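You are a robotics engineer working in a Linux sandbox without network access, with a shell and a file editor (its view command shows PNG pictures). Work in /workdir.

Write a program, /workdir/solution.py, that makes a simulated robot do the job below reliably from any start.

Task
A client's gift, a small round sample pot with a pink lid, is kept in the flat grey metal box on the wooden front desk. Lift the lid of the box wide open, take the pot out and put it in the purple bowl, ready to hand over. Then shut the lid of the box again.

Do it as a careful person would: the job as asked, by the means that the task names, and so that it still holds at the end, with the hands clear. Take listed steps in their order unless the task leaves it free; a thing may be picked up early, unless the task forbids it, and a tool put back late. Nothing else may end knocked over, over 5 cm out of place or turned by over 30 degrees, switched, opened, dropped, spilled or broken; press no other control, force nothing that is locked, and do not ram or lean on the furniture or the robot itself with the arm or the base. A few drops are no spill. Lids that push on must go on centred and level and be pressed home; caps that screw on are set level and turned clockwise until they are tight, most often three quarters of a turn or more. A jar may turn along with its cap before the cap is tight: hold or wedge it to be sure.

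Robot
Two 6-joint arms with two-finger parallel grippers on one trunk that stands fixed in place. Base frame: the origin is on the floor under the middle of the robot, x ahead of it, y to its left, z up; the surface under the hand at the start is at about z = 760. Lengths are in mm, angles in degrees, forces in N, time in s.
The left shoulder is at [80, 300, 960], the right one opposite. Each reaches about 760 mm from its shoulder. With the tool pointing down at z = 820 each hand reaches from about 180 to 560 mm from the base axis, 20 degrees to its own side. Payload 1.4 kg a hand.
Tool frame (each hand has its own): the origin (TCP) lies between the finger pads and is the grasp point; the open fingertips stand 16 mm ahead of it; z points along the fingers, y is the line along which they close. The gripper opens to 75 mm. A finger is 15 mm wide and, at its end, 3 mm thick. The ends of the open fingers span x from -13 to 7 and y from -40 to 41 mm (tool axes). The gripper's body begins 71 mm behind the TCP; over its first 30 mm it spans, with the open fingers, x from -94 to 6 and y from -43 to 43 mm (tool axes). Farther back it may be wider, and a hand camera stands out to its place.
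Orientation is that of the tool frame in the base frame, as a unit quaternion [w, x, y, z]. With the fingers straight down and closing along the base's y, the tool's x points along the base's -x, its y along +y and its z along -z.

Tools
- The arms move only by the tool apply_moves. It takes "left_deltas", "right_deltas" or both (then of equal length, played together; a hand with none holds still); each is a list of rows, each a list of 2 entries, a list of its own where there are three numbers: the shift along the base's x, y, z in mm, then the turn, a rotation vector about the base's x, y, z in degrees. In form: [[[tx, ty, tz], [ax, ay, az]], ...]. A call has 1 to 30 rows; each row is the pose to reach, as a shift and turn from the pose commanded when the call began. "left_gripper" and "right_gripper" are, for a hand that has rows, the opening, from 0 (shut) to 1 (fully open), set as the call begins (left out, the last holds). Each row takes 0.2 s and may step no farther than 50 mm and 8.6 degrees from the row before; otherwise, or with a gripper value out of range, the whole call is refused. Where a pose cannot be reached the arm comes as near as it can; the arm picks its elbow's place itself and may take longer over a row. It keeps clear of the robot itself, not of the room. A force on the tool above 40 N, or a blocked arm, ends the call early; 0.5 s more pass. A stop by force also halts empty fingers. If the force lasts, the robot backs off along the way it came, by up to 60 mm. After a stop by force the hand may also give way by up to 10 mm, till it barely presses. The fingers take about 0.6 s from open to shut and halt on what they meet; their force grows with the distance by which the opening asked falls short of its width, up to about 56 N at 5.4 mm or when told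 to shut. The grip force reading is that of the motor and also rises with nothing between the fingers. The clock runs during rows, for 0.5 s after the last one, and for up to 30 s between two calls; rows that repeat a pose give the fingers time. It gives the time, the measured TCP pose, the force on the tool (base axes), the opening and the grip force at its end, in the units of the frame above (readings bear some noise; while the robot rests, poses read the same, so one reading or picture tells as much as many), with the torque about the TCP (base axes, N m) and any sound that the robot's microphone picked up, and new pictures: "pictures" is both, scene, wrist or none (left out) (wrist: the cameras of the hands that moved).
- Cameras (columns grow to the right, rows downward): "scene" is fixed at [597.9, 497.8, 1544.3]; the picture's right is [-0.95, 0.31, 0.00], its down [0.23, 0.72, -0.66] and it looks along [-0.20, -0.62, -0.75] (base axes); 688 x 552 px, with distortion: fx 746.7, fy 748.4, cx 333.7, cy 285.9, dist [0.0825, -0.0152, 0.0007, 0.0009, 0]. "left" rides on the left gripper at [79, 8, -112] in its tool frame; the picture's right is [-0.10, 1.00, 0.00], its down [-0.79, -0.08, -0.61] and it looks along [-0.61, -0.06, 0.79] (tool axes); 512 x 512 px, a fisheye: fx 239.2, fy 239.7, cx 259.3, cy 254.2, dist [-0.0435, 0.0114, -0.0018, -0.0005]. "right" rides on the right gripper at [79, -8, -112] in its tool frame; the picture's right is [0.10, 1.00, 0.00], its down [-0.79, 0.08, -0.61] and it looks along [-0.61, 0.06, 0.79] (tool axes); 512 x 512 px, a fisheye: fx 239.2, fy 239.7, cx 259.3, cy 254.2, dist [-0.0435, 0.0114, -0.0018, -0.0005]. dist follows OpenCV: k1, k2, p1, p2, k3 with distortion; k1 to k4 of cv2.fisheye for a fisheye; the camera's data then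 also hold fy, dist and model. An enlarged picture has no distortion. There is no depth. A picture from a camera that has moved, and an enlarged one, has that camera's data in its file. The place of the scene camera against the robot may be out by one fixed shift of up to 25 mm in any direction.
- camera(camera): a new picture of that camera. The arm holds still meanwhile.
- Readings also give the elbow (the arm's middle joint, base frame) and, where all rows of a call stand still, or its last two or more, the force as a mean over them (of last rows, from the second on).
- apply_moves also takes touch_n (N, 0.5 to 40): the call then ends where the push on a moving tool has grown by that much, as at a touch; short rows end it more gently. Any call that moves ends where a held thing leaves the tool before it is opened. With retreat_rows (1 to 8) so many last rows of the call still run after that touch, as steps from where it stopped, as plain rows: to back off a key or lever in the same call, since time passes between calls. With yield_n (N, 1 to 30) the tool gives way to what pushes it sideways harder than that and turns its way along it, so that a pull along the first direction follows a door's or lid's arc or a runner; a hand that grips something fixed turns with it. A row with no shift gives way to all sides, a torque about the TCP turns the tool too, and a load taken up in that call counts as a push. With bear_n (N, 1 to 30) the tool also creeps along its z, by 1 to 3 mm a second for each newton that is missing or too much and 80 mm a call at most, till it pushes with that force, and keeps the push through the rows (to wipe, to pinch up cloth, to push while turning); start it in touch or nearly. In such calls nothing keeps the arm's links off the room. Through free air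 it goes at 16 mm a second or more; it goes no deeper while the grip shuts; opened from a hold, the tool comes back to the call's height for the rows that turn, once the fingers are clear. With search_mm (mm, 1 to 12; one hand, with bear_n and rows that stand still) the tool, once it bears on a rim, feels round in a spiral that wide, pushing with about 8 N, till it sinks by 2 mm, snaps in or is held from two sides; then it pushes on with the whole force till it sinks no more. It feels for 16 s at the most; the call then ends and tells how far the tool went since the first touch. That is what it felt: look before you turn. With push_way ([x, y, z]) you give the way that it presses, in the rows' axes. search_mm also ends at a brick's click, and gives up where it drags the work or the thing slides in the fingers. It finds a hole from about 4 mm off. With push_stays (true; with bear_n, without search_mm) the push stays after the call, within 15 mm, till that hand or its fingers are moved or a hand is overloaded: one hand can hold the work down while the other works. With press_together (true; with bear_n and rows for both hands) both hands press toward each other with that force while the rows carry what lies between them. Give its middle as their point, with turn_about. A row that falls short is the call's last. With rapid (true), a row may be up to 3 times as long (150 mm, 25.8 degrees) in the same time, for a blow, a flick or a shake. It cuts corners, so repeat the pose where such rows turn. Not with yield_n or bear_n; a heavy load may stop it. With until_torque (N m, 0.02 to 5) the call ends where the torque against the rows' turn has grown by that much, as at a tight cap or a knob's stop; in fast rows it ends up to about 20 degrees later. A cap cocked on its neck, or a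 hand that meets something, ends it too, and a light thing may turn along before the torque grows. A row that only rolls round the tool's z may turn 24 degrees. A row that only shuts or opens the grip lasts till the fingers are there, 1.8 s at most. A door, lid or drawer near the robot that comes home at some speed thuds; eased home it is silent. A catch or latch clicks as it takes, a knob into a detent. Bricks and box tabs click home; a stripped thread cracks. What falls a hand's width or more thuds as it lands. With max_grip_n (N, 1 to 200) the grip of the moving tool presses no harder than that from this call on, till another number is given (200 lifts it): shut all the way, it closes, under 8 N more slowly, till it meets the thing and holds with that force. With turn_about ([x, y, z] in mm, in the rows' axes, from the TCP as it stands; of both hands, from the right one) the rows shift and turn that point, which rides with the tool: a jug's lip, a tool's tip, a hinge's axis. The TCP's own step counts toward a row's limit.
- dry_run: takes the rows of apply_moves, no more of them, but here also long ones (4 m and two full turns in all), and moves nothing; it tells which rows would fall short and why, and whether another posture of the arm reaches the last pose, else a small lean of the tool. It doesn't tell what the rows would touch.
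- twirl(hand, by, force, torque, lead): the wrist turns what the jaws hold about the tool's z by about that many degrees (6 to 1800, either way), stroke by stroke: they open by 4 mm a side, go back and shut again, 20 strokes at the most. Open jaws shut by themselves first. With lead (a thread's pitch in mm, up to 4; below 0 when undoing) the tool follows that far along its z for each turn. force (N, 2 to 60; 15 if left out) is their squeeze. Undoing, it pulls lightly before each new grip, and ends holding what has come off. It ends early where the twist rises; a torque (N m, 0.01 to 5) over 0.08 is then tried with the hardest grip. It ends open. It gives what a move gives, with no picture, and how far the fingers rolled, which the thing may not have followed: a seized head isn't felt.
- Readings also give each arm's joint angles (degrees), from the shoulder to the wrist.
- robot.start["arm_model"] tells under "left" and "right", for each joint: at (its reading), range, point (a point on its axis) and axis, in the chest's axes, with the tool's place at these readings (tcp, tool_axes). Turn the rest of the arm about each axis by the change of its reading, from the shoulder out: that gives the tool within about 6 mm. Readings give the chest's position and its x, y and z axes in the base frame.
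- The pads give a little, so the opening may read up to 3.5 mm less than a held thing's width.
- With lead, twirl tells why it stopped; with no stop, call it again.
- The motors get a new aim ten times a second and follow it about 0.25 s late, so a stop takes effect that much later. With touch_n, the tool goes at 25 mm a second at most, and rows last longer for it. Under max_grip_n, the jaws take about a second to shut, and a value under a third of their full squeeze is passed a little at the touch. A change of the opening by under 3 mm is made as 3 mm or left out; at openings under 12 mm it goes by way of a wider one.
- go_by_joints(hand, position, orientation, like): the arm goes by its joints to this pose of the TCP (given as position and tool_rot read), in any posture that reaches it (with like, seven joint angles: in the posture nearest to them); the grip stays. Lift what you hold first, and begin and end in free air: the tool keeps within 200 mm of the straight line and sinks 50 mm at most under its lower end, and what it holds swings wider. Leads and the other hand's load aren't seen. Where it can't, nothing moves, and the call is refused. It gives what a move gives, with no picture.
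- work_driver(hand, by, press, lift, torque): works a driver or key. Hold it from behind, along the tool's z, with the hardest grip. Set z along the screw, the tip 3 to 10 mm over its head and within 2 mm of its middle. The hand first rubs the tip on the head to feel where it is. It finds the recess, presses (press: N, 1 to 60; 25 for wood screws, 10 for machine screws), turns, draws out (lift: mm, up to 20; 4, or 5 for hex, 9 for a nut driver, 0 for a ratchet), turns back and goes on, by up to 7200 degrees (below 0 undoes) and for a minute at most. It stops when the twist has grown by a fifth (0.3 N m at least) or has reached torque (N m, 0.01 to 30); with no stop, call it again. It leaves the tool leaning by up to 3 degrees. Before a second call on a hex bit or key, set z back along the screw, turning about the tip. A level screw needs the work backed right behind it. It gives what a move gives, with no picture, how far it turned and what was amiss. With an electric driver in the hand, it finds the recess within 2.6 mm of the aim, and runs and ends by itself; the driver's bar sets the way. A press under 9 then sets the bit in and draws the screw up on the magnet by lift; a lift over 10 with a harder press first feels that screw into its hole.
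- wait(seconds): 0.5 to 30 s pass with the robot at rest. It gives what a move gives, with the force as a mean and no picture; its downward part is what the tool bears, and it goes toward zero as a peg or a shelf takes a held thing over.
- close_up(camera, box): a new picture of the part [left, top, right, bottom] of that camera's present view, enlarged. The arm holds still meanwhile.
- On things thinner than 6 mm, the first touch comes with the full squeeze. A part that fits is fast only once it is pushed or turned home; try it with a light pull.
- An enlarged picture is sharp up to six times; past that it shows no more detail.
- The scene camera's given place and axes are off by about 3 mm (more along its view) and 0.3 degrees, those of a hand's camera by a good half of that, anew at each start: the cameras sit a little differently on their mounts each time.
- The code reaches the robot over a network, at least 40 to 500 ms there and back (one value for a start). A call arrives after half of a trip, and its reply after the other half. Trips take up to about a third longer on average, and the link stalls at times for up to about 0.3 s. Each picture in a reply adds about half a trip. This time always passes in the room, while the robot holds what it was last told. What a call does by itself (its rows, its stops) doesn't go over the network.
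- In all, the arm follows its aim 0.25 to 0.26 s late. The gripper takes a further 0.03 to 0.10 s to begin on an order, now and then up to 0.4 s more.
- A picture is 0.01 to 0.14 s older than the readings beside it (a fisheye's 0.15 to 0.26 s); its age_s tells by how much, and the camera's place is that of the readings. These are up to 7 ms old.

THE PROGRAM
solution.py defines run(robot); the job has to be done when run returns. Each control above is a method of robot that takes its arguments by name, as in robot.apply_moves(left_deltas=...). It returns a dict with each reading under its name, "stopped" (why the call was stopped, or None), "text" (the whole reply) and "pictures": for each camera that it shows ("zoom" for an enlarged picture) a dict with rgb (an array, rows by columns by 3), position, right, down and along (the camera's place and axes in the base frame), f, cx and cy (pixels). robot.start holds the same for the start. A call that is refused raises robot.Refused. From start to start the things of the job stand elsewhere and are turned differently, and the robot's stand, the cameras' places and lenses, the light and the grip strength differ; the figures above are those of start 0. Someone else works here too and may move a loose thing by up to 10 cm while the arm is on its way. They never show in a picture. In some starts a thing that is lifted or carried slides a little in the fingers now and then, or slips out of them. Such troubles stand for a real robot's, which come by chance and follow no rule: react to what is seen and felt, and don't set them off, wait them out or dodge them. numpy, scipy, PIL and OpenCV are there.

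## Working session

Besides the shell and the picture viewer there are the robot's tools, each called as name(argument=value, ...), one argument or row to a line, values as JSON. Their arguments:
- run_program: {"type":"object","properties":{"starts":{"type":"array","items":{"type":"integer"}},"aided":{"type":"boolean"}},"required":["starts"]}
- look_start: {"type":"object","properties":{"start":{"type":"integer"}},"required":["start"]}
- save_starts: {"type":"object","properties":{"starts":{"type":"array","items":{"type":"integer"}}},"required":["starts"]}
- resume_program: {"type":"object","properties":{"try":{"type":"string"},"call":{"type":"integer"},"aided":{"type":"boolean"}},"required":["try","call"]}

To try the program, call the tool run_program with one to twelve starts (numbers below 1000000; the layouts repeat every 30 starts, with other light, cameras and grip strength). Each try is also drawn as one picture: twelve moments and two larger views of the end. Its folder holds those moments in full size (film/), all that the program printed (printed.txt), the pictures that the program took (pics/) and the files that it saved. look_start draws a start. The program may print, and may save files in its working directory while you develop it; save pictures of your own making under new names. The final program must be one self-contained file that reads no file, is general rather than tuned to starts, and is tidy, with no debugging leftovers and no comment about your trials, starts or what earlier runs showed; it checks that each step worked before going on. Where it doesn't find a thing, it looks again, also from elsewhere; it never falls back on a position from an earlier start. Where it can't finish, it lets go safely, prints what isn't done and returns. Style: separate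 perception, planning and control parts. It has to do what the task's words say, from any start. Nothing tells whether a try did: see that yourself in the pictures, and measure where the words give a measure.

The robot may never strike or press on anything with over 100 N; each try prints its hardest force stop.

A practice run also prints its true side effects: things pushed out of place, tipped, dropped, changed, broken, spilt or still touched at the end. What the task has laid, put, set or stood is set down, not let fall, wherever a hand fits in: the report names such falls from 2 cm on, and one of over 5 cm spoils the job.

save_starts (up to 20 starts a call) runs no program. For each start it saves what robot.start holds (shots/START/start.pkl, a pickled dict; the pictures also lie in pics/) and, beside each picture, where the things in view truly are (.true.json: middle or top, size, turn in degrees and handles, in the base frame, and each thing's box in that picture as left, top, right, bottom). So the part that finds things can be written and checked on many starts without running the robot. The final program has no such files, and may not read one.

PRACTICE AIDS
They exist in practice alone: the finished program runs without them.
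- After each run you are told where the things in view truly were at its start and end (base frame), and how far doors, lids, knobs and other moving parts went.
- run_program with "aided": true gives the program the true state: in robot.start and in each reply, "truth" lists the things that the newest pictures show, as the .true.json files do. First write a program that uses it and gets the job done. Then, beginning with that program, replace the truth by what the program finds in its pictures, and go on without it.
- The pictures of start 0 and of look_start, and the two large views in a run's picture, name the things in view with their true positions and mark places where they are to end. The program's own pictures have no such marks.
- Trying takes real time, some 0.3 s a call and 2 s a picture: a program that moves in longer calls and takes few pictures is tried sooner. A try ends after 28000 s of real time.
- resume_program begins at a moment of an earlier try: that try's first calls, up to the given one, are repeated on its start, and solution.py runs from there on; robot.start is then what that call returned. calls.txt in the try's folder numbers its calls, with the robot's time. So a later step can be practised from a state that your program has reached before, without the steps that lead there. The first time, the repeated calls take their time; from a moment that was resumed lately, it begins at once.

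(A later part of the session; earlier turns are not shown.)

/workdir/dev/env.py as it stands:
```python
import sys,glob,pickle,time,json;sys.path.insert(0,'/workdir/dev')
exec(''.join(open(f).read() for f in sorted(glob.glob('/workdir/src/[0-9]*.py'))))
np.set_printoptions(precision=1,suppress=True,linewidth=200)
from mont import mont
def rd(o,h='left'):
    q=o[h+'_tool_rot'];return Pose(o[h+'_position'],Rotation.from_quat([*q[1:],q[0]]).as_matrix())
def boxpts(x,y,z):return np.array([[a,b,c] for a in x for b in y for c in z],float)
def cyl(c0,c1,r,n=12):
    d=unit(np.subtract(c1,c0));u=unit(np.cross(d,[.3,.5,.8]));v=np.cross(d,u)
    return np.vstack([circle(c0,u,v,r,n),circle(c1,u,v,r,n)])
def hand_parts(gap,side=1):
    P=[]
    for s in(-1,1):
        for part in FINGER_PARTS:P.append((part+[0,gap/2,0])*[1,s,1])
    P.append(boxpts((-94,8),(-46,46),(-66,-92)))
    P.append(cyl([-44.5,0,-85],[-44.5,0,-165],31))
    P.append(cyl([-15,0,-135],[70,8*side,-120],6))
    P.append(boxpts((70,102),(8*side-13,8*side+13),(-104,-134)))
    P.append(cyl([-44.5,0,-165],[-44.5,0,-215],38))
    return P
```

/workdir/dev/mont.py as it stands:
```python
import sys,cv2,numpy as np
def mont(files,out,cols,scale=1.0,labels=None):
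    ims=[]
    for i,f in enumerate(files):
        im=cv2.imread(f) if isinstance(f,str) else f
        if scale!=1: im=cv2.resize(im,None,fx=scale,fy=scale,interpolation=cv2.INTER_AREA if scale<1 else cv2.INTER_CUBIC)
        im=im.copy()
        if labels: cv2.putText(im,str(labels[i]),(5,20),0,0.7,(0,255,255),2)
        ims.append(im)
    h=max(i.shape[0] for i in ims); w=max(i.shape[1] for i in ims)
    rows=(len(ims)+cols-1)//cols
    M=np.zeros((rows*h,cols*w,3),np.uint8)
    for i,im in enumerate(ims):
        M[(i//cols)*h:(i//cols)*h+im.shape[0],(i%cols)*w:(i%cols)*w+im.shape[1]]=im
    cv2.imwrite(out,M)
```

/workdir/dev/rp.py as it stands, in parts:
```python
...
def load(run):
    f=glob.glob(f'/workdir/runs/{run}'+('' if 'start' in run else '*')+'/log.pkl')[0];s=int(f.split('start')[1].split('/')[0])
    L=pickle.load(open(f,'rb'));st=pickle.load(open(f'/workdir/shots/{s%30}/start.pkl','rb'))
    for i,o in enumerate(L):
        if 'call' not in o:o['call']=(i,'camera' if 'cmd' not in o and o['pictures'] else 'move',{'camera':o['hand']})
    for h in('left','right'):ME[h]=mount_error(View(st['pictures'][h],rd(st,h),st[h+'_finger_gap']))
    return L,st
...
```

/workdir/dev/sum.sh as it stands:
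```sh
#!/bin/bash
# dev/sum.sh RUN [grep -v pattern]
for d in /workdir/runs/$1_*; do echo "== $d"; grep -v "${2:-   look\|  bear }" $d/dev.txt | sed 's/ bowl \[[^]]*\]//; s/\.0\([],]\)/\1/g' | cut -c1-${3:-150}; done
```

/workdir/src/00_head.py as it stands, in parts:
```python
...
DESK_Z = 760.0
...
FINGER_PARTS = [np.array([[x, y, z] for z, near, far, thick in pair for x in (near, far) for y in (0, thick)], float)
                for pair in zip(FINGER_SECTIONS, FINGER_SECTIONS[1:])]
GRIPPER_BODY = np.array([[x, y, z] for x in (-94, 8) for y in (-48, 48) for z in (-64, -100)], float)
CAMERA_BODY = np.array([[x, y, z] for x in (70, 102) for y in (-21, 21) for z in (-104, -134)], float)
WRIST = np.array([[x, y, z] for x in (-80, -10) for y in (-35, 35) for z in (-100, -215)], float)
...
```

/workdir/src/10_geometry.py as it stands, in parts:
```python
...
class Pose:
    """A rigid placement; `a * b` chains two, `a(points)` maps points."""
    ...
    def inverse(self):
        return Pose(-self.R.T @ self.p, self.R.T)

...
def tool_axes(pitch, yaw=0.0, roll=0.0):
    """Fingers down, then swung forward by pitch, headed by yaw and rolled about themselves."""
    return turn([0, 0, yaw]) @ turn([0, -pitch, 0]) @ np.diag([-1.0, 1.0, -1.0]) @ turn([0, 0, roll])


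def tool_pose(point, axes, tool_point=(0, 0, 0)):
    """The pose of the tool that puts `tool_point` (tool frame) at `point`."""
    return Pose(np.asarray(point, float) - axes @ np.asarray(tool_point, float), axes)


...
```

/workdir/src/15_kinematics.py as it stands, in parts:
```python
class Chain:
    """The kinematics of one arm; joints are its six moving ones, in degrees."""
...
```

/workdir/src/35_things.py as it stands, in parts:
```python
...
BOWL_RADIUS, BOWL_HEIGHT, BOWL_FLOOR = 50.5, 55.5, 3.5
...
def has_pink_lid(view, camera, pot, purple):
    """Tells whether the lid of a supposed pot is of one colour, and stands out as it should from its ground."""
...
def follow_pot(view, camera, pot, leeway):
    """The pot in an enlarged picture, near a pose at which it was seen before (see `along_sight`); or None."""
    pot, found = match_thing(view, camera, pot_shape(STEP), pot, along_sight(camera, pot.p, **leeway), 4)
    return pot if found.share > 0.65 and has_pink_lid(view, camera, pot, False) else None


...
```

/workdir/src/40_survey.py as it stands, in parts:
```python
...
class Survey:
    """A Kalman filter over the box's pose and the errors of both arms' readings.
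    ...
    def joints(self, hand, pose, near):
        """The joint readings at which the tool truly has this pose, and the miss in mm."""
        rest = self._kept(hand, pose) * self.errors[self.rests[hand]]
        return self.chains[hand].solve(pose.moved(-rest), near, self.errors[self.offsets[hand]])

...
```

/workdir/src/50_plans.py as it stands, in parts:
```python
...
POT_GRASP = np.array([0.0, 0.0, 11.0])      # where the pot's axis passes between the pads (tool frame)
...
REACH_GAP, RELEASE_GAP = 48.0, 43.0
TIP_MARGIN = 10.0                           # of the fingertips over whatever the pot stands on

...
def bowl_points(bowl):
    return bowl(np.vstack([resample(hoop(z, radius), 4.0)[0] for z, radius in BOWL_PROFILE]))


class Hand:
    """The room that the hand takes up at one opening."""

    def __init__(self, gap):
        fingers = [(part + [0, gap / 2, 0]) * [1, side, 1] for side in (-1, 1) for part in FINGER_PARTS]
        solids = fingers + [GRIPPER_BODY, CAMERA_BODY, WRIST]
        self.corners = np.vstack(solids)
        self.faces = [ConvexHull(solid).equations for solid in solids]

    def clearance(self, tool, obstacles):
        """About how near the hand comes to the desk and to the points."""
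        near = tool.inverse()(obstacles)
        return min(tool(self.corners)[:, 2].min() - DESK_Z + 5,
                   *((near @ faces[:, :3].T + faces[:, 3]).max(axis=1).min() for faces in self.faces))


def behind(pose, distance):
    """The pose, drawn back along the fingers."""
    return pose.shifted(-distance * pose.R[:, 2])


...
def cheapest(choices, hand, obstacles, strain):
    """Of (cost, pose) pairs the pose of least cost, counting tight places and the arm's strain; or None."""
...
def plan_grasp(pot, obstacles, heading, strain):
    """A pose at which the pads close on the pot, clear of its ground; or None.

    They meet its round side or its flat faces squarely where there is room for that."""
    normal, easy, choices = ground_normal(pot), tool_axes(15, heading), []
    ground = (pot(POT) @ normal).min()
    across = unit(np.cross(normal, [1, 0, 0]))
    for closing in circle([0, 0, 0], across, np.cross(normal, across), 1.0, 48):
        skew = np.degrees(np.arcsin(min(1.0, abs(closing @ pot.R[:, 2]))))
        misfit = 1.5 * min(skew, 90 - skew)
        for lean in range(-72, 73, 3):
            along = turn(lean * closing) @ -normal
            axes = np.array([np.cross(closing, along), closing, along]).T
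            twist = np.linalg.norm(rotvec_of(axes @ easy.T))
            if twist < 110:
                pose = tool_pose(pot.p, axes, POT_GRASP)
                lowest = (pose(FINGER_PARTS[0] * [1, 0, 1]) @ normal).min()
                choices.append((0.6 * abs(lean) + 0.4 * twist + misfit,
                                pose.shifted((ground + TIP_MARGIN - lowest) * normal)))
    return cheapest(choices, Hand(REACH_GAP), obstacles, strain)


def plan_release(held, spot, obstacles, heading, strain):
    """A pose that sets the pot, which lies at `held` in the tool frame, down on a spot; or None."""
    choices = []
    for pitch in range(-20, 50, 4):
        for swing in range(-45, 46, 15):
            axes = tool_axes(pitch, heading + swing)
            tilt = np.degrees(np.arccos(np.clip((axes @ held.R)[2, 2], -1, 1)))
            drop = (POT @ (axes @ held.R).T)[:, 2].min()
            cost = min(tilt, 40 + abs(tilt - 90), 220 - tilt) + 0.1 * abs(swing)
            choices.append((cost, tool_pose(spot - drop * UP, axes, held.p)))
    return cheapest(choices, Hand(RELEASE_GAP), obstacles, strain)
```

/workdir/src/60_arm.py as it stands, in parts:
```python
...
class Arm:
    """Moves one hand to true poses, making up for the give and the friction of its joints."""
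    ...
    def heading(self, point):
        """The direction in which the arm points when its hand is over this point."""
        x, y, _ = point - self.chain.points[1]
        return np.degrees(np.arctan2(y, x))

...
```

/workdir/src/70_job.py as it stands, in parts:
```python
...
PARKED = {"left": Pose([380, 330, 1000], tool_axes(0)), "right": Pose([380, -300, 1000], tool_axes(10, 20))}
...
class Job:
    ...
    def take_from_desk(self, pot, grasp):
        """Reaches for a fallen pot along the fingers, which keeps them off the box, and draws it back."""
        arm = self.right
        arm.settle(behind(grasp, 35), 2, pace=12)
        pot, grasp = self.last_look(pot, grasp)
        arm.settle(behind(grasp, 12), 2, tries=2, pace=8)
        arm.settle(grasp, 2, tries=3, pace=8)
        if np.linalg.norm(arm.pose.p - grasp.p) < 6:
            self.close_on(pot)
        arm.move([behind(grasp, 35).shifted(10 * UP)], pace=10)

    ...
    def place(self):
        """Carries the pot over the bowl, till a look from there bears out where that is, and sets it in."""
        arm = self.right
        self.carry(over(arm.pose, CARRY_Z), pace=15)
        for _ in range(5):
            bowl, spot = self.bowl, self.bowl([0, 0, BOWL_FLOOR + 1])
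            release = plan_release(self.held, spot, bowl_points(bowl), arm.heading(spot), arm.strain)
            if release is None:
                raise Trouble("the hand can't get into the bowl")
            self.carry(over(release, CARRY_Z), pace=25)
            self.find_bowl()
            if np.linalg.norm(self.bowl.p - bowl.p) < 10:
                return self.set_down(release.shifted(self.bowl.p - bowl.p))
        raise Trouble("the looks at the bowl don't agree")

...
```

```bash
cd /workdir && dev/sum.sh 044 '  bear ' 190 | grep -v "fit_pot None" | head -120; ls runs/044_start99/pics | grep png | tr '\n' ' '
```

```text
== /workdir/runs/044_start99
start keys ['arm_model', 'chest axes', 'chest position', 'clock', 'left_elbow', 'left_finger_gap', 'left_gripper_force', 'left_joint angles', 'left_position', 'left_tool_rot', 'left_wrist_fo
  11   look [ 11.2 -13.9   0.6   3.2   2.1   0.1] maha 1.7 share 0.89
  14   look [-1.  -0.8 -0.6  0.1 -0.  -0.2] maha 0.9 share 0.86
  14 find_box t=198 lid 105.0 piv [566, 122, 814] off [-11.5   1.3  -0.2] pot [523, -20, 775] tilt 88 gaps 74.8 75.0
  18   look [-0.2 -0.2 -0.2  0.  -0.  -0.1] maha 0.4 share 0.87
  18 find_box t=203 lid 105.0 piv [566, 122, 814] off [-11.5   1.6  -0.2] pot [523, -20, 775] tilt 88 gaps 74.8 75.0
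  21   look [-2.8 -0.7  2.8  0.1  0.1 -0.2] maha 1.0 share 0.87
  30   look [-2.6  1.5 -2.7 -0.   0.2 -0.1] maha 1.4 share 0.92
  39   look [ 3.2  1.1 -0.1  0.1 -0.2  0.2] maha 1.4 share 0.92
  45 pot_in_box t=243 lid 105.0 piv [566, 122, 814] off [-9.9  2.3 -0. ] pot [523, -20, 775] tilt 88 gaps 74.8 75.0
  49   fit_pot [ 5.4 -2.2  1.6] [ 7.1  7.  -0. ] share 0.39 cpu 1.4
  49 pot_on_desk t=246 lid 105.0 piv [566, 122, 814] off [-9.9  2.3 -0. ] pot [523, -20, 775] tilt 88 gaps 74.8 75.0
  52   look [-9.7  4.6 -2.6  0.4 -0.5 -0.7] maha 1.2 share 0.76
  54   fit_bowl [3.6 3.3 1.1] [-0.1 -0.  10. ] share 0.31 cpu 0.9
  57   look [-2.3  0.6  2.  -0.3  0.2  0.3] maha 1.0 share 0.71
  60   follow_pot [2.7 1.2 0.9] [ 7.   7.1 -0.1] share 0.87 cpu 0.5
  67   follow_pot None  share 0.88 cpu 0.5
  67 pick FAILED Trouble("the pot doesn't show under the fingers") t=271 lid 105.0 piv [566, 122, 814] off [-6.6  4.4 -0.1] pot [523, -20, 775] tilt 88 gaps 74.8 48.0
  73 withdraw t=281 lid 105.0 piv [566, 122, 814] off [-6.6  4.4 -0.1] pot [523, -20, 775] tilt 88 gaps 74.8 68.0
  77   look [ 2.1 -1.1 -0.4  0.2  0.3  0.2] maha 0.7 share 0.89
  77 find_box t=285 lid 105.0 piv [566, 122, 814] off [-7.4  5.1  0. ] pot [523, -20, 775] tilt 88 gaps 74.8 68.0
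  80   look [-2.3 -1.3  2.7  0.1  0.  -0.2] maha 1.1 share 0.85
  89   look [-1.3  0.6 -1.6  0.1  0.3 -0.1] maha 1.1 share 0.95
  97   look [ 2.9  1.2 -0.3 -0.  -0.2  0.2] maha 1.4 share 0.90
 104 pot_in_box t=326 lid 105.0 piv [566, 122, 814] off [-7.2  5.3  0.1] pot [523, -20, 775] tilt 88 gaps 74.8 68.0
 108   fit_pot [0.  1.2 1.6] [ 7.   7.1 -0. ] share 0.43 cpu 1.1
 108 pot_on_desk t=329 lid 105.0 piv [566, 122, 814] off [-7.2  5.3  0.1] pot [523, -20, 775] tilt 88 gaps 74.8 68.0
 111   look [-0.4 -0.  -2.5  0.2 -0.4 -0.3] maha 0.8 share 0.83
 113   fit_bowl [3.8 3.3 0.8] [-0.1  0.  10. ] share 0.33 cpu 0.7
 116   look [-0.9  1.3  1.6 -0.4  0.2  0.2] maha 0.8 share 0.74
 119   follow_pot [2.6 1.7 0.6] [ 6.8  7.3 -0.2] share 0.88 cpu 0.4
 125   follow_pot None  share 0.86 cpu 0.4
 125 pick FAILED Trouble("the pot doesn't show under the fingers") t=350 lid 105.0 piv [566, 122, 814] off [-7.1  5.2  0.2] pot [523, -20, 775] tilt 88 gaps 74.8 47.1
 131 withdraw t=360 lid 105.0 piv [566, 122, 814] off [-7.1  5.2  0.2] pot [523, -20, 775] tilt 88 gaps 74.8 67.1
 135   look [ 2.1 -1.3 -0.4  0.   0.3  0.1] maha 0.7 share 0.90
 135 find_box t=363 lid 105.0 piv [566, 122, 814] off [-7.7  5.7  0.2] pot [523, -20, 775] tilt 88 gaps 74.8 67.1
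 138   look [-2.  -0.9  2.7  0.   0.1 -0.2] maha 1.0 share 0.85
 147   look [-1.5  1.  -1.8 -0.1  0.2 -0. ] maha 1.1 share 0.94
 155   look [ 2.9  0.9 -0.2 -0.  -0.2  0.2] maha 1.4 share 0.91
 162 pot_in_box t=398 lid 105.0 piv [566, 122, 814] off [-7.4  5.7  0.4] pot [523, -20, 775] tilt 88 gaps 74.8 67.1
 166   fit_pot [0.9 1.5 0.7] [ 7.   7.1 -0. ] share 0.42 cpu 1.1
 166 pot_on_desk t=402 lid 105.0 piv [566, 122, 814] off [-7.4  5.7  0.4] pot [523, -20, 775] tilt 88 gaps 74.8 67.1
 169   look [-0.9 -0.1 -2.2  0.2 -0.4 -0.2] maha 0.7 share 0.80
 171   fit_bowl [ 2.2  4.3 -0.1] [-0.   0.1 10. ] share 0.43 cpu 0.7
 174   look [-1.1  0.9  2.1 -0.5  0.1  0.1] maha 0.9 share 0.73
 177   follow_pot [2.2 1.7 0.7] [ 6.8  7.3 -0.2] share 0.88 cpu 0.3
 184   follow_pot None  share 0.85 cpu 0.3
 184 pick FAILED Trouble("the pot doesn't show under the fingers") t=423 lid 105.0 piv [566, 122, 814] off [-7.4  5.7  0.4] pot [523, -20, 775] tilt 88 gaps 74.8 49.1
 190 withdraw t=433 lid 105.0 piv [566, 122, 814] off [-7.4  5.7  0.4] pot [523, -20, 775] tilt 88 gaps 74.8 69.2
 194   look [ 1.6 -0.5 -1.4  0.   0.2  0.1] maha 0.7 share 0.88
 194 find_box t=436 lid 105.0 piv [566, 122, 814] off [-7.8  6.1  0.5] pot [523, -20, 775] tilt 88 gaps 74.8 69.2
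 197   look [-1.9 -0.7  2.6 -0.1  0.1 -0.3] maha 1.1 share 0.85
 205   look [-1.4  0.3 -2.3 -0.   0.2  0. ] maha 1.2 share 0.94
 213   look [ 2.9  1.3 -0.2 -0.  -0.2  0.2] maha 1.4 share 0.90
 219 pot_in_box t=469 lid 105.0 piv [566, 122, 814] off [-7.6  6.   0.6] pot [523, -20, 775] tilt 88 gaps 74.8 69.2
 223   fit_pot [0.6 1.3 1.1] [7.  7.1 0. ] share 0.42 cpu 1.1
 223 pot_on_desk t=472 lid 105.0 piv [566, 122, 814] off [-7.6  6.   0.6] pot [523, -20, 775] tilt 88 gaps 74.8 69.2
 226   look [-0.3 -0.3 -2.1  0.2 -0.3 -0.2] maha 0.6 share 0.77
 228   fit_bowl [1.4 4.9 0.7] [-0.1  0.  10. ] share 0.53 cpu 0.7
 231   look [-1.2  0.4  2.1 -0.5  0.1  0.1] maha 0.8 share 0.78
 234   follow_pot [2.  1.8 0.6] [ 6.8  7.3 -0.2] share 0.88 cpu 0.4
 241   follow_pot None  share 0.83 cpu 0.4
 241 pick FAILED Trouble("the pot doesn't show under the fingers") t=494 lid 105.0 piv [566, 122, 814] off [-7.6  6.1  0.6] pot [523, -20, 775] tilt 88 gaps 74.8 48.2
 247 withdraw t=505 lid 105.0 piv [566, 122, 814] off [-7.6  6.1  0.6] pot [523, -20, 775] tilt 88 gaps 74.8 68.2
 251   look [ 1.5 -0.9 -0.6 -0.   0.2  0.1] maha 0.6 share 0.89
 251 find_box t=508 lid 105.0 piv [566, 122, 814] off [-7.9  6.3  0.7] pot [523, -20, 775] tilt 88 gaps 74.8 68.2
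 254   look [-2.2 -0.8  2.2 -0.   0.  -0.3] maha 1.1 share 0.85
 263   look [-0.8  0.5 -1.6  0.1  0.2 -0. ] maha 0.9 share 0.95
 272   look [ 2.6  1.  -0.7 -0.1 -0.2  0.2] maha 1.3 share 0.90
 277 pot_in_box t=545 lid 105.0 piv [566, 122, 814] off [-7.7  6.4  0.8] pot [523, -20, 775] tilt 88 gaps 74.8 68.2
 281   fit_pot [1.2 1.  0.9] [7.1 7.1 0. ] share 0.41 cpu 1.4
 281 pot_on_desk t=548 lid 105.0 piv [566, 122, 814] off [-7.7  6.4  0.8] pot [523, -20, 775] tilt 88 gaps 74.8 68.2
 284   look [-0.5 -0.1 -1.6  0.2 -0.3 -0.2] maha 0.5 share 0.82
 286   fit_bowl [1.6 4.4 0.4] [-0.  0. 10.] share 0.42 cpu 0.8
 289   look [-0.3  0.6  1.9 -0.5  0.1  0.2] maha 0.8 share 0.72
 292   follow_pot [2.3 1.8 0.9] [ 6.9  7.3 -0.2] share 0.86 cpu 0.4
 298   follow_pot None  share 0.87 cpu 0.4
 298 pick FAILED Trouble("the pot doesn't show under the fingers") t=570 lid 105.0 piv [566, 122, 814] off [-7.8  6.3  0.8] pot [523, -20, 775] tilt 88 gaps 74.8 47.7
 304 withdraw t=581 lid 105.0 piv [566, 122, 814] off [-7.8  6.3  0.8] pot [523, -20, 775] tilt 88 gaps 74.8 67.7
 308   look [ 1.4 -0.7 -1.1  0.   0.1  0.1] maha 0.6 share 0.89
 308 find_box t=584 lid 105.0 piv [566, 122, 814] off [-8.   6.5  0.9] pot [523, -20, 775] tilt 88 gaps 74.8 67.7
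 311   look [-2.2 -1.   2.5 -0.1 -0.  -0.2] maha 1.1 share 0.87
 320   look [-1.5  1.  -2.2 -0.2  0.1 -0.1] maha 1.1 share 0.91
 329   look [ 3.1  1.   0.1 -0.  -0.1  0.2] maha 1.4 share 0.91
 335 pot_in_box t=620 lid 105.0 piv [566, 122, 814] off [-7.9  6.5  1. ] pot [523, -20, 775] tilt 88 gaps 74.8 67.7
 339   fit_pot [1.6 1.7 0.8] [7.  7.1 0. ] share 0.41 cpu 1.1
 339 pot_on_desk t=623 lid 105.0 piv [566, 122, 814] off [-7.9  6.5  1. ] pot [523, -20, 775] tilt 88 gaps 74.8 67.7
 342   look [-0.7 -0.1 -1.3  0.1 -0.2 -0.2] maha 0.5 share 0.82
 344   fit_bowl [ 2.8  3.7 -0.5] [-0.1  0.1 10. ] share 0.33 cpu 0.7
 347   look [-1.8  0.7  1.5 -0.5 -0.2 -0.2] maha 0.8 share 0.81
 350   follow_pot [2.  2.3 0.8] [ 6.8  7.4 -0.2] share 0.95 cpu 0.4
 357   follow_pot [2.2 2.2 1.4] [ 6.8  7.4 -0.2] share 0.86 cpu 0.4
 360   grip 0 elbow 97 axes z [ 3.   7.3 -6.1] tip-pot [2.  1.3 3.6]
 362 pick t=655 lid 105.0 piv [566, 122, 814] off [-7.8  6.6  1.1] pot [512, -44, 800] tilt 88 gaps 74.8 33.0
 366   fit_bowl [ 3.1 -1.   0.5] [ 0.1  0.1 10. ] share 0.45 cpu 0.8
 369   nudge [ -3.  10.   6. -12.  -2.  -2.] [ -2.   5.  15. -22.  -1.  -2.] [-0.5 -1.5 -9. ]
 370   nudge [ 0. 20.  0.  0.  0.  0.] [ 1. 11. -8. 10.  2.  0.] [-2.4  0.2 -5.6]
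 371   nudge [ 0. 16.  0.  0.  0.  0.] [-1.  2. -2.  3. -0.  0.] [-0.2 -0.8 -0.6]
 372   nudge [ 0. 15.  0.  0.  0.  0.] [ 2.  2. -3.  4.  8.  3.] [-0.3 -0.7 -0.4]
 373   nudge [ -0. -50.  -0.  -0.  -0.  -0.] [  0.  -5.   7. -10.   1.  -0.] [1.5 0.3 1.5]
 373 set_down FAILED Trouble("the pot doesn't get down to its place") t=670 lid 105.0 piv [566, 122, 814] off [-7.8  6.6  1.1] pot [523, -224, 803] tilt 115 gaps 74.8 33.0
 373 place FAILED Trouble("the pot doesn't get down to its place") t=670 lid 105.0 piv [566, 122, 814] off [-7.8  6.6  1.1] pot [523, -224, 803] tilt 115 gaps 74.8 33.0
 376 withdraw t=673 lid 105.0 piv [566, 122, 814] off [-7.8  6.6  1.1] pot [523, -224, 803] tilt 115 gaps 74.8 33.0
 380   nudge [ 0. 13.  0. -9. -6.  1.] [  1.  15.   1. -11.  -4.  -0.] [ -2.    1.1 -11.2]
 381   nudge [ 0. 16.  0.  0.  0.  0.] [ 0. 17.  1. -5. -1.  2.] [ -4.3  -1.1 -15.3]
 382   nudge [0. 6. 0. 0. 0. 0.] [-1.  7.  1. -2. -3.  1.] [-2.3 -0.8 -6.2]
 383   nudge [0. 3. 0. 0. 0. 0.] [ 0.  2.  0.  1.  1. -2.] [-0.7 -0.7 -2.2]
 383   grip 43.0 elbow 97 axes z [ 3.1  7.4 -6. ] tip-pot [0.8 2.6 3.3]
 385   nudge [ -0. -40.  -0.  -0.  -0.  -0.] [  3. -21.   2.  -3.   2.   3.] [ 4.6  4.3 19.1]
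 386 set_down t=689 lid 105.0 piv [566, 122, 814] off [-7.8  6.6  1.1] pot [527, -19, 775] tilt 88 gaps 74.8 43.0
 386 put_back t=689 lid 105.0 piv [566, 122, 814] off [-7.8  6.6  1.1] pot [527, -19, 775] tilt 88 gaps 74.8 43.0
 390   look [ 1.2 -0.1 -1.2  0.   0.1  0. ] maha 0.5 share 0.88
 390 find_box t=695 lid 105.0 piv [566, 122, 814] off [-8.   6.8  1.1] pot [527, -19, 775] tilt 88 gaps 74.8 43.0
 396   look [-3.  -1.6  0.6 -0.   0.4 -0.4] maha 1.2 share 0.77
 406 swing t=719 lid 57.4 piv [566, 122, 814] off [-7.7  6.6  1.1] pot [527, -19, 775] tilt 88 gaps 16.9 43.0
 413 swing t=726 lid 10.1 piv [566, 122, 814] off [-7.7  6.6  1.1] pot [527, -19, 775] tilt 88 gaps 40.0 43.0
 413 swing_shut t=726 lid 10.1 piv [566, 122, 814] off [-7.7  6.6  1.1] pot [527, -19, 775] tilt 88 gaps 40.0 43.0
   HEARD 420 click
 423   look [-0.6  4.3 -0.3  0.1 -0.8 -0.1] maha 1.3 share 0.78
164_left.png 165_right.png 169_left.png 174_left.png 177_left.png 182_left.png 185_left.png 186_zoom.png 187_zoom.png 188_zoom.png 189_zoom.png 190_zoom.png 192_zoom.png 195_left.png 196_zoom.png 197_zoom.png 198_zoom.png 199_zoom.png 200_zoom.png 202_zoom.png 205_left.png 206_zoom.png 207_zoom.png 208_zoom.png 209_zoom.png 210_zoom.png 215_right.png 216_zoom.png 219_right.png 222_right.png 225_right.png 227_right.png 228_zoom.png 235_right.png 236_zoom.png 247_left.png 250_left.png 251_zoom.png 252_zoom.png 253_zoom.png 254_zoom.png 255_zoom.png 257_zoom.png 260_left.png 261_zoom.png 262_zoom.png 263_zoom.png 264_zoom.png 265_zoom.png 269_left.png 270_zoom.png 271_zoom.png 272_zoom.png 273_zoom.png 274_zoom.png 275_zoom.png 279_right.png 280_zoom.png 284_right.png 286_right.png 289_right.png 291_right.png 292_zoom.png 298_right.png 299_zoom.png 309_left.png 312_left.png 313_zoom.png 315_zoom.png 316_zoom.png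 317_zoom.png 318_zoom.png 319_zoom.png 322_left.png 323_zoom.png 324_zoom.png 325_zoom.png 326_zoom.png 327_zoom.png 330_left.png 331_zoom.png 333_zoom.png 334_zoom.png 335_zoom.png 336_zoom.png 337_zoom.png 341_right.png 342_zoom.png 345_right.png 347_right.png 351_right.png 353_right.png 354_zoom.png 360_right.png 361_zoom.png 372_left.png 375_left.png 376_zoom.png 377_zoom.png 378_zoom.png 379_zoom.png 380_zoom.png 383_left.png 384_zoom.png 385_zoom.png 386_zoom.png 387_zoom.png 388_zoom.png 392_left.png 393_zoom.png 394_zoom.png 395_zoom.png 396_zoom.png 397_zoom.png 401_right.png 402_zoom.png 405_right.png 407_right.png 411_right.png 413_right.png 414_zoom.png 420_right.png 421_zoom.png 431_left.png 435_left.png 436_zoom.png 437_zoom.png 438_zoom.png 439_zoom.png 440_zoom.png 441_zoom.png 444_left.png 445_zoom.png 446_zoom.png 447_zoom.png 448_zoom.png 449_zoom.png 450_zoom.png 453_left.png 454_zoom.png 455_zoom.png 456_zoom.png 458_zoom.png 462_right.png 463_zoom.png 466_right.png 468_right.png 471_right.png 473_right.png 474_zoom.png 480_right.png 481_zoom.png 491_left.png 494_left.png 495_zoom.png 496_zoom.png 497_zoom.png 498_zoom.png 499_zoom.png 500_zoom.png 504_left.png 505_zoom.png 506_zoom.png 507_zoom.png 508_zoom.png 509_zoom.png 510_zoom.png 513_left.png 514_zoom.png 515_zoom.png 516_zoom.png 517_zoom.png 518_zoom.png 522_right.png 523_zoom.png 526_right.png 528_right.png 532_right.png 534_right.png 535_zoom.png 541_right.png 542_zoom.png 551_right.png 576_left.png 582_left.png 610_left.png 621_left.png 
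```

View /workdir/runs/044_start99/film.png

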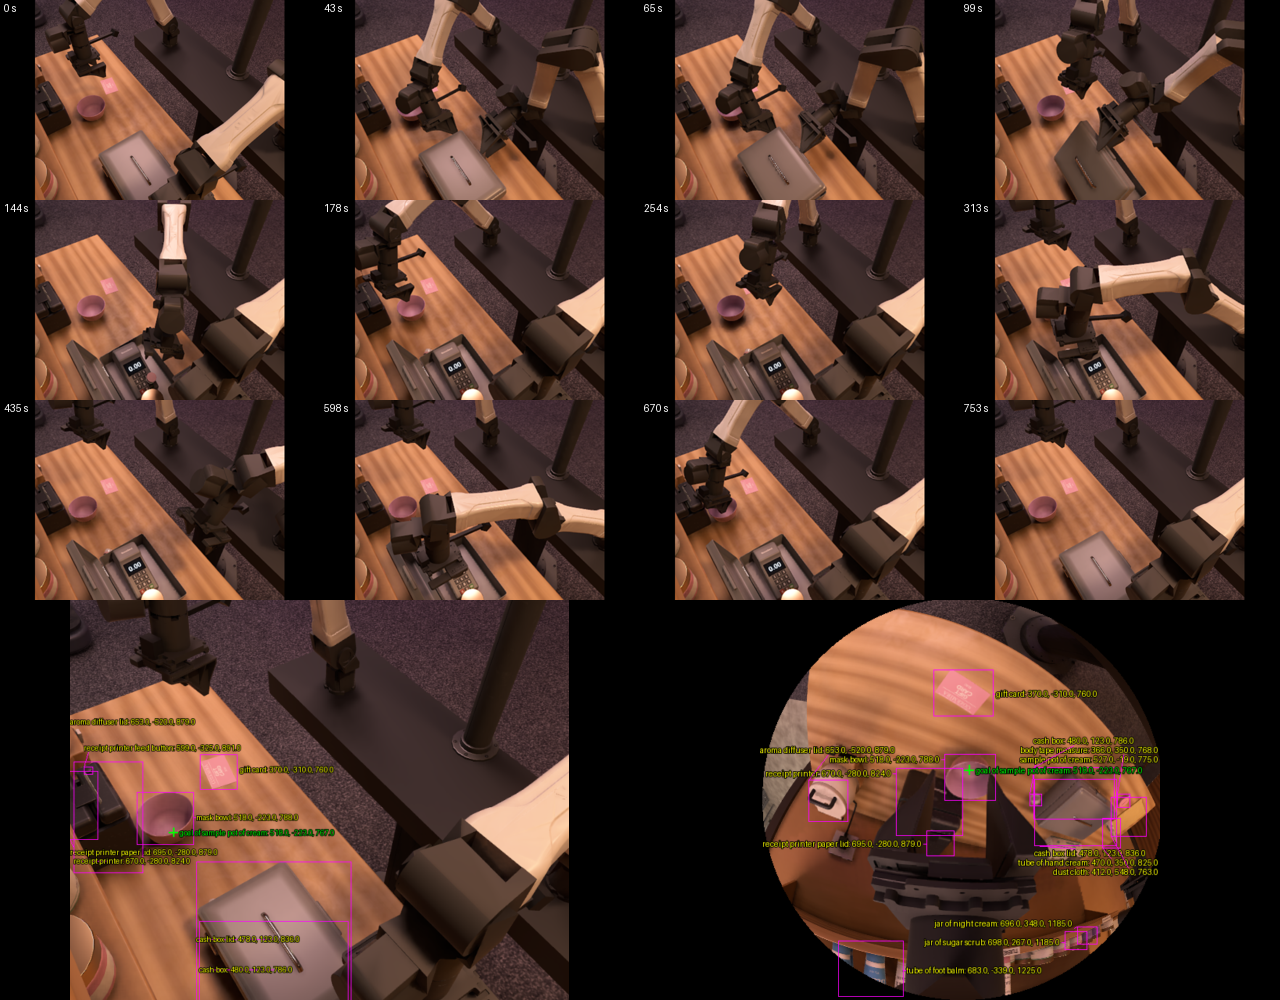

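```bash
cd /workdir/dev && python3 - <<'E'
from env import *
L=pickle.load(open('/workdir/runs/044_start99/log.pkl','rb'))
def T(o,n):
    for x in o.get('truth',[]):
        if x['name']==n:return x
last=None
for i,o in enumerate(L):
    b=T(o,'mask bowl')
    if b and b['centre']!=last:print(i+1,o['tag'],'bowl',b['centre'],'right',o['right_position']);last=b['centre']
for i in range(360,376):
    o=L[i];e=o['est']['right'];print(i+1,o['call'][1],e[0],'z',e[1][:,2]*10,'x',e[1][:,0]*10,o['right_wrist_force'],T(o,'sample pot of cream') and T(o,'sample pot of cream')['centre'])
print(T(L[365],'receipt printer'))
P='/workdir/runs/044_start99/pics/'
mont([cv2.resize(cv2.imread(f),(480,480)) for f in [P+'235_right.png',P+'236_zoom.png',P+'551_right.png']],'m1.png',3)
E
ls /workdir/runs/044_start99/film
```

```text
1  bowl [490.0, -210.0, 788.0] right [512.1, -202.0, 912.8]
120 pick bowl [497.0, -214.0, 799.0] right [510.0, -49.0, 801.1]
121 pick bowl [517.0, -223.0, 788.0] right [505.5, -53.0, 797.8]
358 pick bowl [518.0, -223.0, 788.0] right [521.4, -35.7, 798.2]
361 apply_moves [513.9 -20.2 786.3] z [ 3.   7.3 -6.1] x [-2.4 -5.6 -7.9] [-1.4, -1.8, 0.9] [526.0, -21.0, 775.0]
362 apply_moves [515.4 -19.3 786.7] z [ 3.   7.4 -6. ] x [-2.4 -5.6 -8. ] [4.2, 3.3, -2.3] [512.0, -44.0, 800.0]
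363 apply_moves [502.6 -45.4 811.8] z [ 3.   7.3 -6.1] x [-2.5 -5.6 -7.9] [-1.2, 0.2, -3.1] [507.0, -46.0, 851.0]
364 apply_moves [498.  -46.1 862.4] z [ 2.9  7.3 -6.2] x [-2.6 -5.7 -7.8] [-1.8, -0.1, 0.0] [512.0, -219.0, 854.0]
365 wait [ 507.7 -211.9  867.3] z [ 3.2  0.7 -9.5] x [-9.2 -1.9 -3.3] [-3.9, -0.9, -0.3] [512.0, -219.0, 854.0]
366 camera [ 507.7 -211.9  867.2] z [ 3.2  0.7 -9.5] x [-9.2 -1.9 -3.3] [-3.9, -0.9, -0.3] [512.0, -219.0, 854.0]
367 apply_moves [ 507.7 -211.9  867.2] z [ 3.2  0.7 -9.5] x [-9.2 -1.9 -3.3] [1.2, 1.5, 0.3] [514.0, -222.0, 854.0]
368 apply_moves [ 510.1 -215.1  867.4] z [ 3.3  0.7 -9.4] x [-9.2 -1.9 -3.3] [-1.1, 0.4, 2.5] [526.0, -221.0, 818.0]
369 apply_moves [ 520.4 -214.2  830.1] z [ 3.9  0.8 -9.2] x [-9.  -1.8 -4. ] [-0.3, 1.5, 1.5] [525.0, -223.0, 809.0]
370 apply_moves [ 519.8 -215.7  821.1] z [ 4.   0.8 -9.1] x [-9.  -1.8 -4. ] [-10.2, -0.5, 5.5] [523.0, -223.0, 804.0]
371 apply_moves [ 517.8 -215.5  815.7] z [ 3.8  0.7 -9.2] x [-9.  -1.9 -3.8] [-12.4, -0.3, 10.1] [523.0, -223.0, 804.0]
372 apply_moves [ 517.6 -216.3  815.1] z [ 3.7  0.7 -9.3] x [-9.1 -1.8 -3.8] [-13.5, -0.8, 12.7] [523.0, -224.0, 804.0]
373 apply_moves [ 517.3 -216.8  814.7] z [ 3.7  0.6 -9.3] x [-9.1 -1.8 -3.8] [2.8, 1.3, 2.1] [523.0, -224.0, 803.0]
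374 apply_moves [ 518.6 -216.4  816.1] z [ 3.8  0.6 -9.2] x [-9.  -1.8 -3.9] [2.4, 0.9, 2.3] [523.0, -224.0, 803.0]
375 apply_moves [ 518.6 -216.4  816.1] z [ 3.8  0.6 -9.2] x [-9.  -1.8 -3.9] [3.4, 1.1, 2.1] [523.0, -224.0, 803.0]
376 apply_moves [ 518.6 -216.4  816.1] z [ 3.8  0.6 -9.2] x [-9.  -1.8 -3.9] [2.4, 1.0, 1.4] [523.0, -224.0, 803.0]
{'name': 'receipt printer', 'centre': [670.0, -280.0, 824.0], 'size': [140.0, 190.0, 129.0], 'yaw': -90.0, 'tilt': 0, 'foot_top_z': [760.0, 889.0]}
00_0s.png
01_43s.png
02_65s.png
03_99s.png
04_144s.png
05_178s.png
06_254s.png
07_313s.png
08_435s.png
09_598s.png
10_670s.png
11_753s.png
```

View /workdir/dev/m1.png

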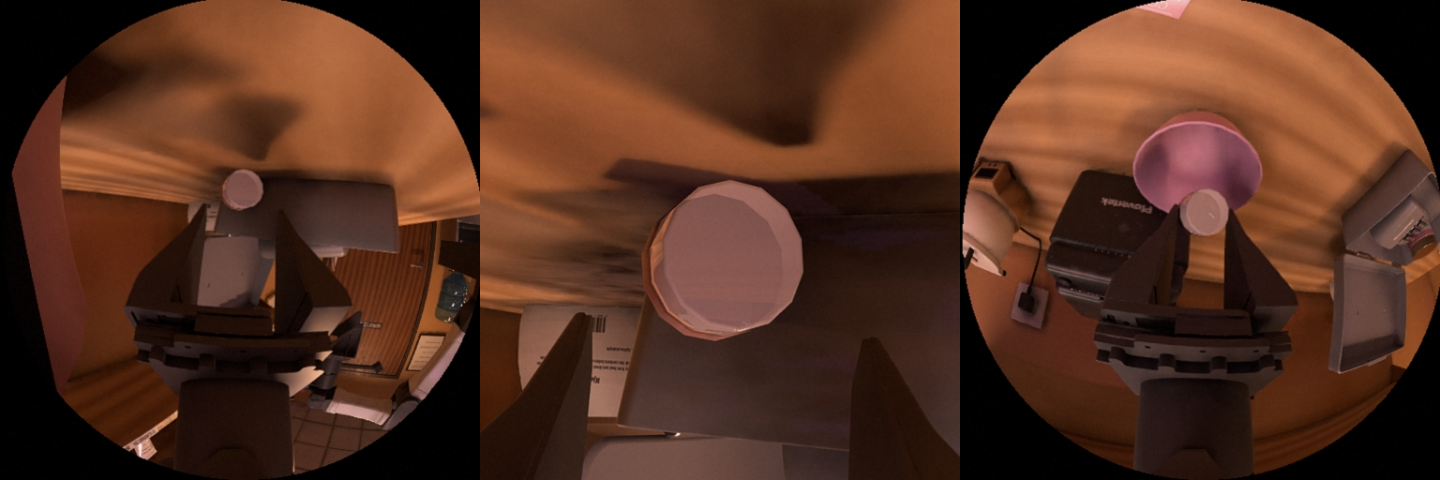

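```bash
cd /workdir && grep -h "grip 43" runs/03[2-8]*/dev.txt runs/042*/dev.txt | sed 's/.*elbow/elbow/; s/tip-pot.*//' | python3 -c "
import sys,re,numpy as np
P=[]
for l in sys.stdin:
    v=[float(x) for x in re.findall(r'-?\d+\.?\d*',l)]
    P.append((round(np.degrees(np.arccos(min(1,-v[3]/np.linalg.norm(v[1:4]))))),round(np.degrees(np.arctan2(v[2],v[1]))),v[0]))
print(sorted(P))"
python3 - <<'E'
import json,glob
for s in range(30):
    fs=glob.glob(f'/workdir/shots/{s}/**/*scene*.true.json',recursive=True)
    if not fs: continue
    t=json.load(open(fs[0]));t=t if isinstance(t,list) else t.get('things',t)
    d={x['name']:x for x in t}
    if 'mask bowl' in d and 'cash box' in d:
        b,c=d['mask bowl']['centre'],d['cash box']['centre'];print(s,(b[0]-c[0],b[1]-c[1]),end='; ')
E
```

```text
[(20, 12, 110.0), (20, 17, 94.0), (20, 22, 108.0), (20, 30, 99.0), (20, 31, 98.0), (20, 40, 111.0), (21, 15, 92.0), (21, 29, 124.0), (24, -3, 93.0), (24, 6, 103.0), (24, 11, 81.0), (24, 11, 82.0), (24, 11, 90.0), (24, 11, 115.0), (24, 13, 83.0), (24, 14, 83.0), (24, 14, 105.0), (24, 17, 100.0), (24, 18, 104.0), (24, 18, 125.0), (24, 19, 126.0), (24, 20, 124.0), (24, 22, 104.0), (24, 23, 80.0), (24, 23, 104.0), (24, 23, 118.0), (24, 23, 121.0), (24, 28, 99.0), (24, 28, 100.0), (24, 29, 100.0), (24, 39, 110.0), (24, 39, 111.0), (25, 18, 105.0), (28, 12, 47.0), (28, 27, 48.0)]
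0 (-116.0, -221.0); 1 (-83.0, -211.0); 2 (-74.0, -315.0); 3 (-59.0, -300.0); 4 (-63.0, -218.0); 5 (-108.0, -248.0); 6 (-79.0, -255.0); 7 (-85.0, -292.0); 8 (-100.0, -310.0); 9 (10.0, -331.0); 10 (-24.0, -254.0); 11 (-38.0, -331.0); 12 (-68.0, -228.0); 13 (-98.0, -227.0); 14 (12.0, -235.0); 15 (-46.0, -279.0); 16 (2.0, -205.0); 17 (-7.0, -300.0); 18 (2.0, -328.0); 19 (-52.0, -313.0); 
```

```bash
cd /workdir && python3 - <<'E'
p='src/50_plans.py';s=open(p).read()
s=s.replace('''class Hand:
    """The room that the hand takes up at one opening."""

    def __init__(self, gap):
        fingers = [(part + [0, gap / 2, 0]) * [1, side, 1] for side in (-1, 1) for part in FINGER_PARTS]
        solids = fingers + [GRIPPER_BODY, CAMERA_BODY, WRIST]
''','''def far_side(bowl):
    """Points of a wall just behind the bowl, which stands in for whatever may be there."""
    return bowl.p + np.mgrid[0:1, -120:121:8, 60:141:8].reshape(3, -1).T + [BOWL_RADIUS + WALL, 0, 0]


WALL=10
class Hand:
    """The room that the hand takes up at one opening, and on a stroke along its fingers up to there."""

    def __init__(self, gap, stroke=0.0):
        fingers = [(part + [0, gap / 2, 0]) * [1, side, 1] for side in (-1, 1) for part in FINGER_PARTS]
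        solids = [np.vstack([solid, solid - [0, 0, stroke]]) for solid in fingers + [GRIPPER_BODY, CAMERA_BODY, WRIST]]
''')
s=s.replace('Hand(REACH_GAP)','Hand(REACH_GAP, STROKE)')
s=s.replace('''TIP_MARGIN = 10.0 ''','''STROKE = 35.0                               # of the hand toward a pot on the desk
TIP_MARGIN = 10.0 ''')
s=s.replace('''def plan_release(held, spot, obstacles, heading, strain):
    """A pose that sets the pot, which lies at `held` in the tool frame, down on a spot; or None."""
    choices = []
    for pitch in range(-20, 50, 4):
        for swing in range(-45, 46, 15):
''','''def plan_release(held, bowl, heading, strain):
    """A pose that sets the pot, which lies at `held` in the tool frame, down in the bowl; or None."""
    spot, choices = bowl([0, 0, BOWL_FLOOR + 1]), []
    for pitch in range(-20, 50, 2):
        for swing in range(-45, 46, 9):
''')
s=s.replace('''    return cheapest(choices, Hand(RELEASE_GAP), obstacles, strain)''','''    return cheapest(choices, Hand(RELEASE_GAP), np.vstack([bowl_points(bowl), far_side(bowl)]), strain)''')
open(p,'w').write(s)
p='src/70_job.py';s=open(p).read()
s=s.replace('behind(grasp, 35)','behind(grasp, STROKE)')
s=s.replace('''            bowl, spot = self.bowl, self.bowl([0, 0, BOWL_FLOOR + 1])
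            release = plan_release(self.held, spot, bowl_points(bowl), arm.heading(spot), arm.strain)
''','''            bowl = self.bowl
            release = plan_release(self.held, bowl, arm.heading(bowl.p), arm.strain)
''')
open(p,'w').write(s)
p='src/35_things.py';s=open(p).read()
s=s.replace('''    return pot if found.share > 0.65 and has_pink_lid(view, camera, pot, False) else None
''','''    return pot if found.share > (0.65 if has_pink_lid(view, camera, pot, False) else 0.78) else None
''')
open(p,'w').write(s)
E
cat > dev/rel.py <<'E'
import env
from env import *
st=pickle.load(open('/workdir/shots/0/start.pkl','rb'))
class R: start=st
S=Survey({h:Chain(st,h) for h in PARKED});arm=Arm(R,'right',S)
arm.joints,_=S.joints('right',PARKED['right'],arm.joints)
H=Hand(RELEASE_GAP)
for wall in (8,14):
  env.WALL=wall;print('wall',wall)
  for b in ([364,-100],[380,-260],[490,-210],[592,-260],[592,-40],[470,30],[680,-200],[300,-200]):
    bowl=Pose(b+[DESK_Z]);out=[]
    for lean in (6,20,33):
        held=tool_pose([0,0,0],tool_axes(lean),POT_GRASP+[0,0,3]).inverse()
        t=time.time();r=plan_release(held,bowl,arm.heading(bowl.p),arm.strain)
        if r is None:out.append('None');continue
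        z=r.R[:,2];c=r(H.corners);c=c[c[:,2]<DESK_Z+135]
        out.append('p%.0f y%.0f tilt%.0f rim%.0f ahead%.0f cam%.0f'%(np.degrees(np.arccos(-z[2])),np.degrees(np.arctan2(z[1],z[0])),np.degrees(np.arccos((r*held).R[2,2])),H.clearance(r,bowl_points(bowl)),c[:,0].max()-b[0],r(CAMERA_BODY)[:,2].min()-DESK_Z))
    print(b,' | '.join(out),'%.1fs'%(time.time()-t))
E
cd dev && python3 rel.py
```

```text
wall 8
[364, -100] p14 y80 tilt8 rim7 ahead60 cam105 | p20 y80 tilt0 rim5 ahead58 cam90 | p30 y17 tilt3 rim1 ahead59 cam66 0.1s
[380, -260] p28 y-1 tilt22 rim3 ahead53 cam75 | p26 y-1 tilt6 rim3 ahead56 cam77 | p30 y8 tilt3 rim1 ahead54 cam66 0.1s
[490, -210] p26 y3 tilt20 rim4 ahead58 cam79 | p28 y3 tilt8 rim2 ahead54 cam72 | p30 y12 tilt3 rim1 ahead57 cam66 0.1s
[592, -260] p26 y4 tilt20 rim5 ahead59 cam79 | p28 y4 tilt8 rim3 ahead55 cam72 | p28 y4 tilt5 rim2 ahead55 cam71 0.1s
[592, -40] p28 y-0 tilt22 rim4 ahead52 cam75 | p28 y9 tilt8 rim3 ahead58 cam72 | p28 y9 tilt5 rim2 ahead58 cam71 0.1s
[470, 30] p14 y85 tilt8 rim7 ahead54 cam105 | p20 y85 tilt0 rim5 ahead53 cam90 | p24 y85 tilt9 rim4 ahead52 cam82 0.1s
[680, -200] p34 y9 tilt28 rim2 ahead47 cam60 | p34 y9 tilt14 rim0 ahead47 cam58 | None 0.3s
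[300, -200] p28 y-3 tilt22 rim3 ahead53 cam75 | p28 y6 tilt8 rim2 ahead56 cam72 | p30 y15 tilt3 rim1 ahead58 cam66 0.1s
wall 14
[364, -100] p12 y80 tilt6 rim5 ahead60 cam109 | p20 y80 tilt0 rim5 ahead58 cam90 | p24 y80 tilt9 rim5 ahead57 cam82 0.1s
[380, -260] p24 y-1 tilt18 rim5 ahead60 cam84 | p22 y-1 tilt2 rim4 ahead63 cam85 | p26 y8 tilt7 rim3 ahead61 cam77 0.1s
[490, -210] p24 y3 tilt18 rim5 ahead61 cam84 | p26 y3 tilt6 rim3 ahead58 cam77 | p26 y-6 tilt7 rim3 ahead59 cam77 0.1s
[592, -260] p28 y4 tilt22 rim4 ahead55 cam75 | p26 y4 tilt6 rim4 ahead59 cam77 | p26 y4 tilt7 rim4 ahead59 cam77 0.1s
[592, -40] p28 y9 tilt22 rim4 ahead58 cam75 | p28 y18 tilt8 rim2 ahead63 cam72 | p28 y18 tilt5 rim2 ahead63 cam71 0.1s
[470, 30] p16 y85 tilt10 rim7 ahead54 cam101 | p16 y85 tilt4 rim7 ahead54 cam100 | p18 y85 tilt15 rim7 ahead53 cam98 0.1s
[680, -200] p34 y9 tilt28 rim2 ahead47 cam60 | p34 y9 tilt14 rim0 ahead47 cam58 | None 0.5s
[300, -200] p24 y-3 tilt18 rim6 ahead61 cam84 | p22 y-3 tilt2 rim5 ahead64 cam85 | p30 y24 tilt3 rim1 ahead62 cam66 0.1s
```

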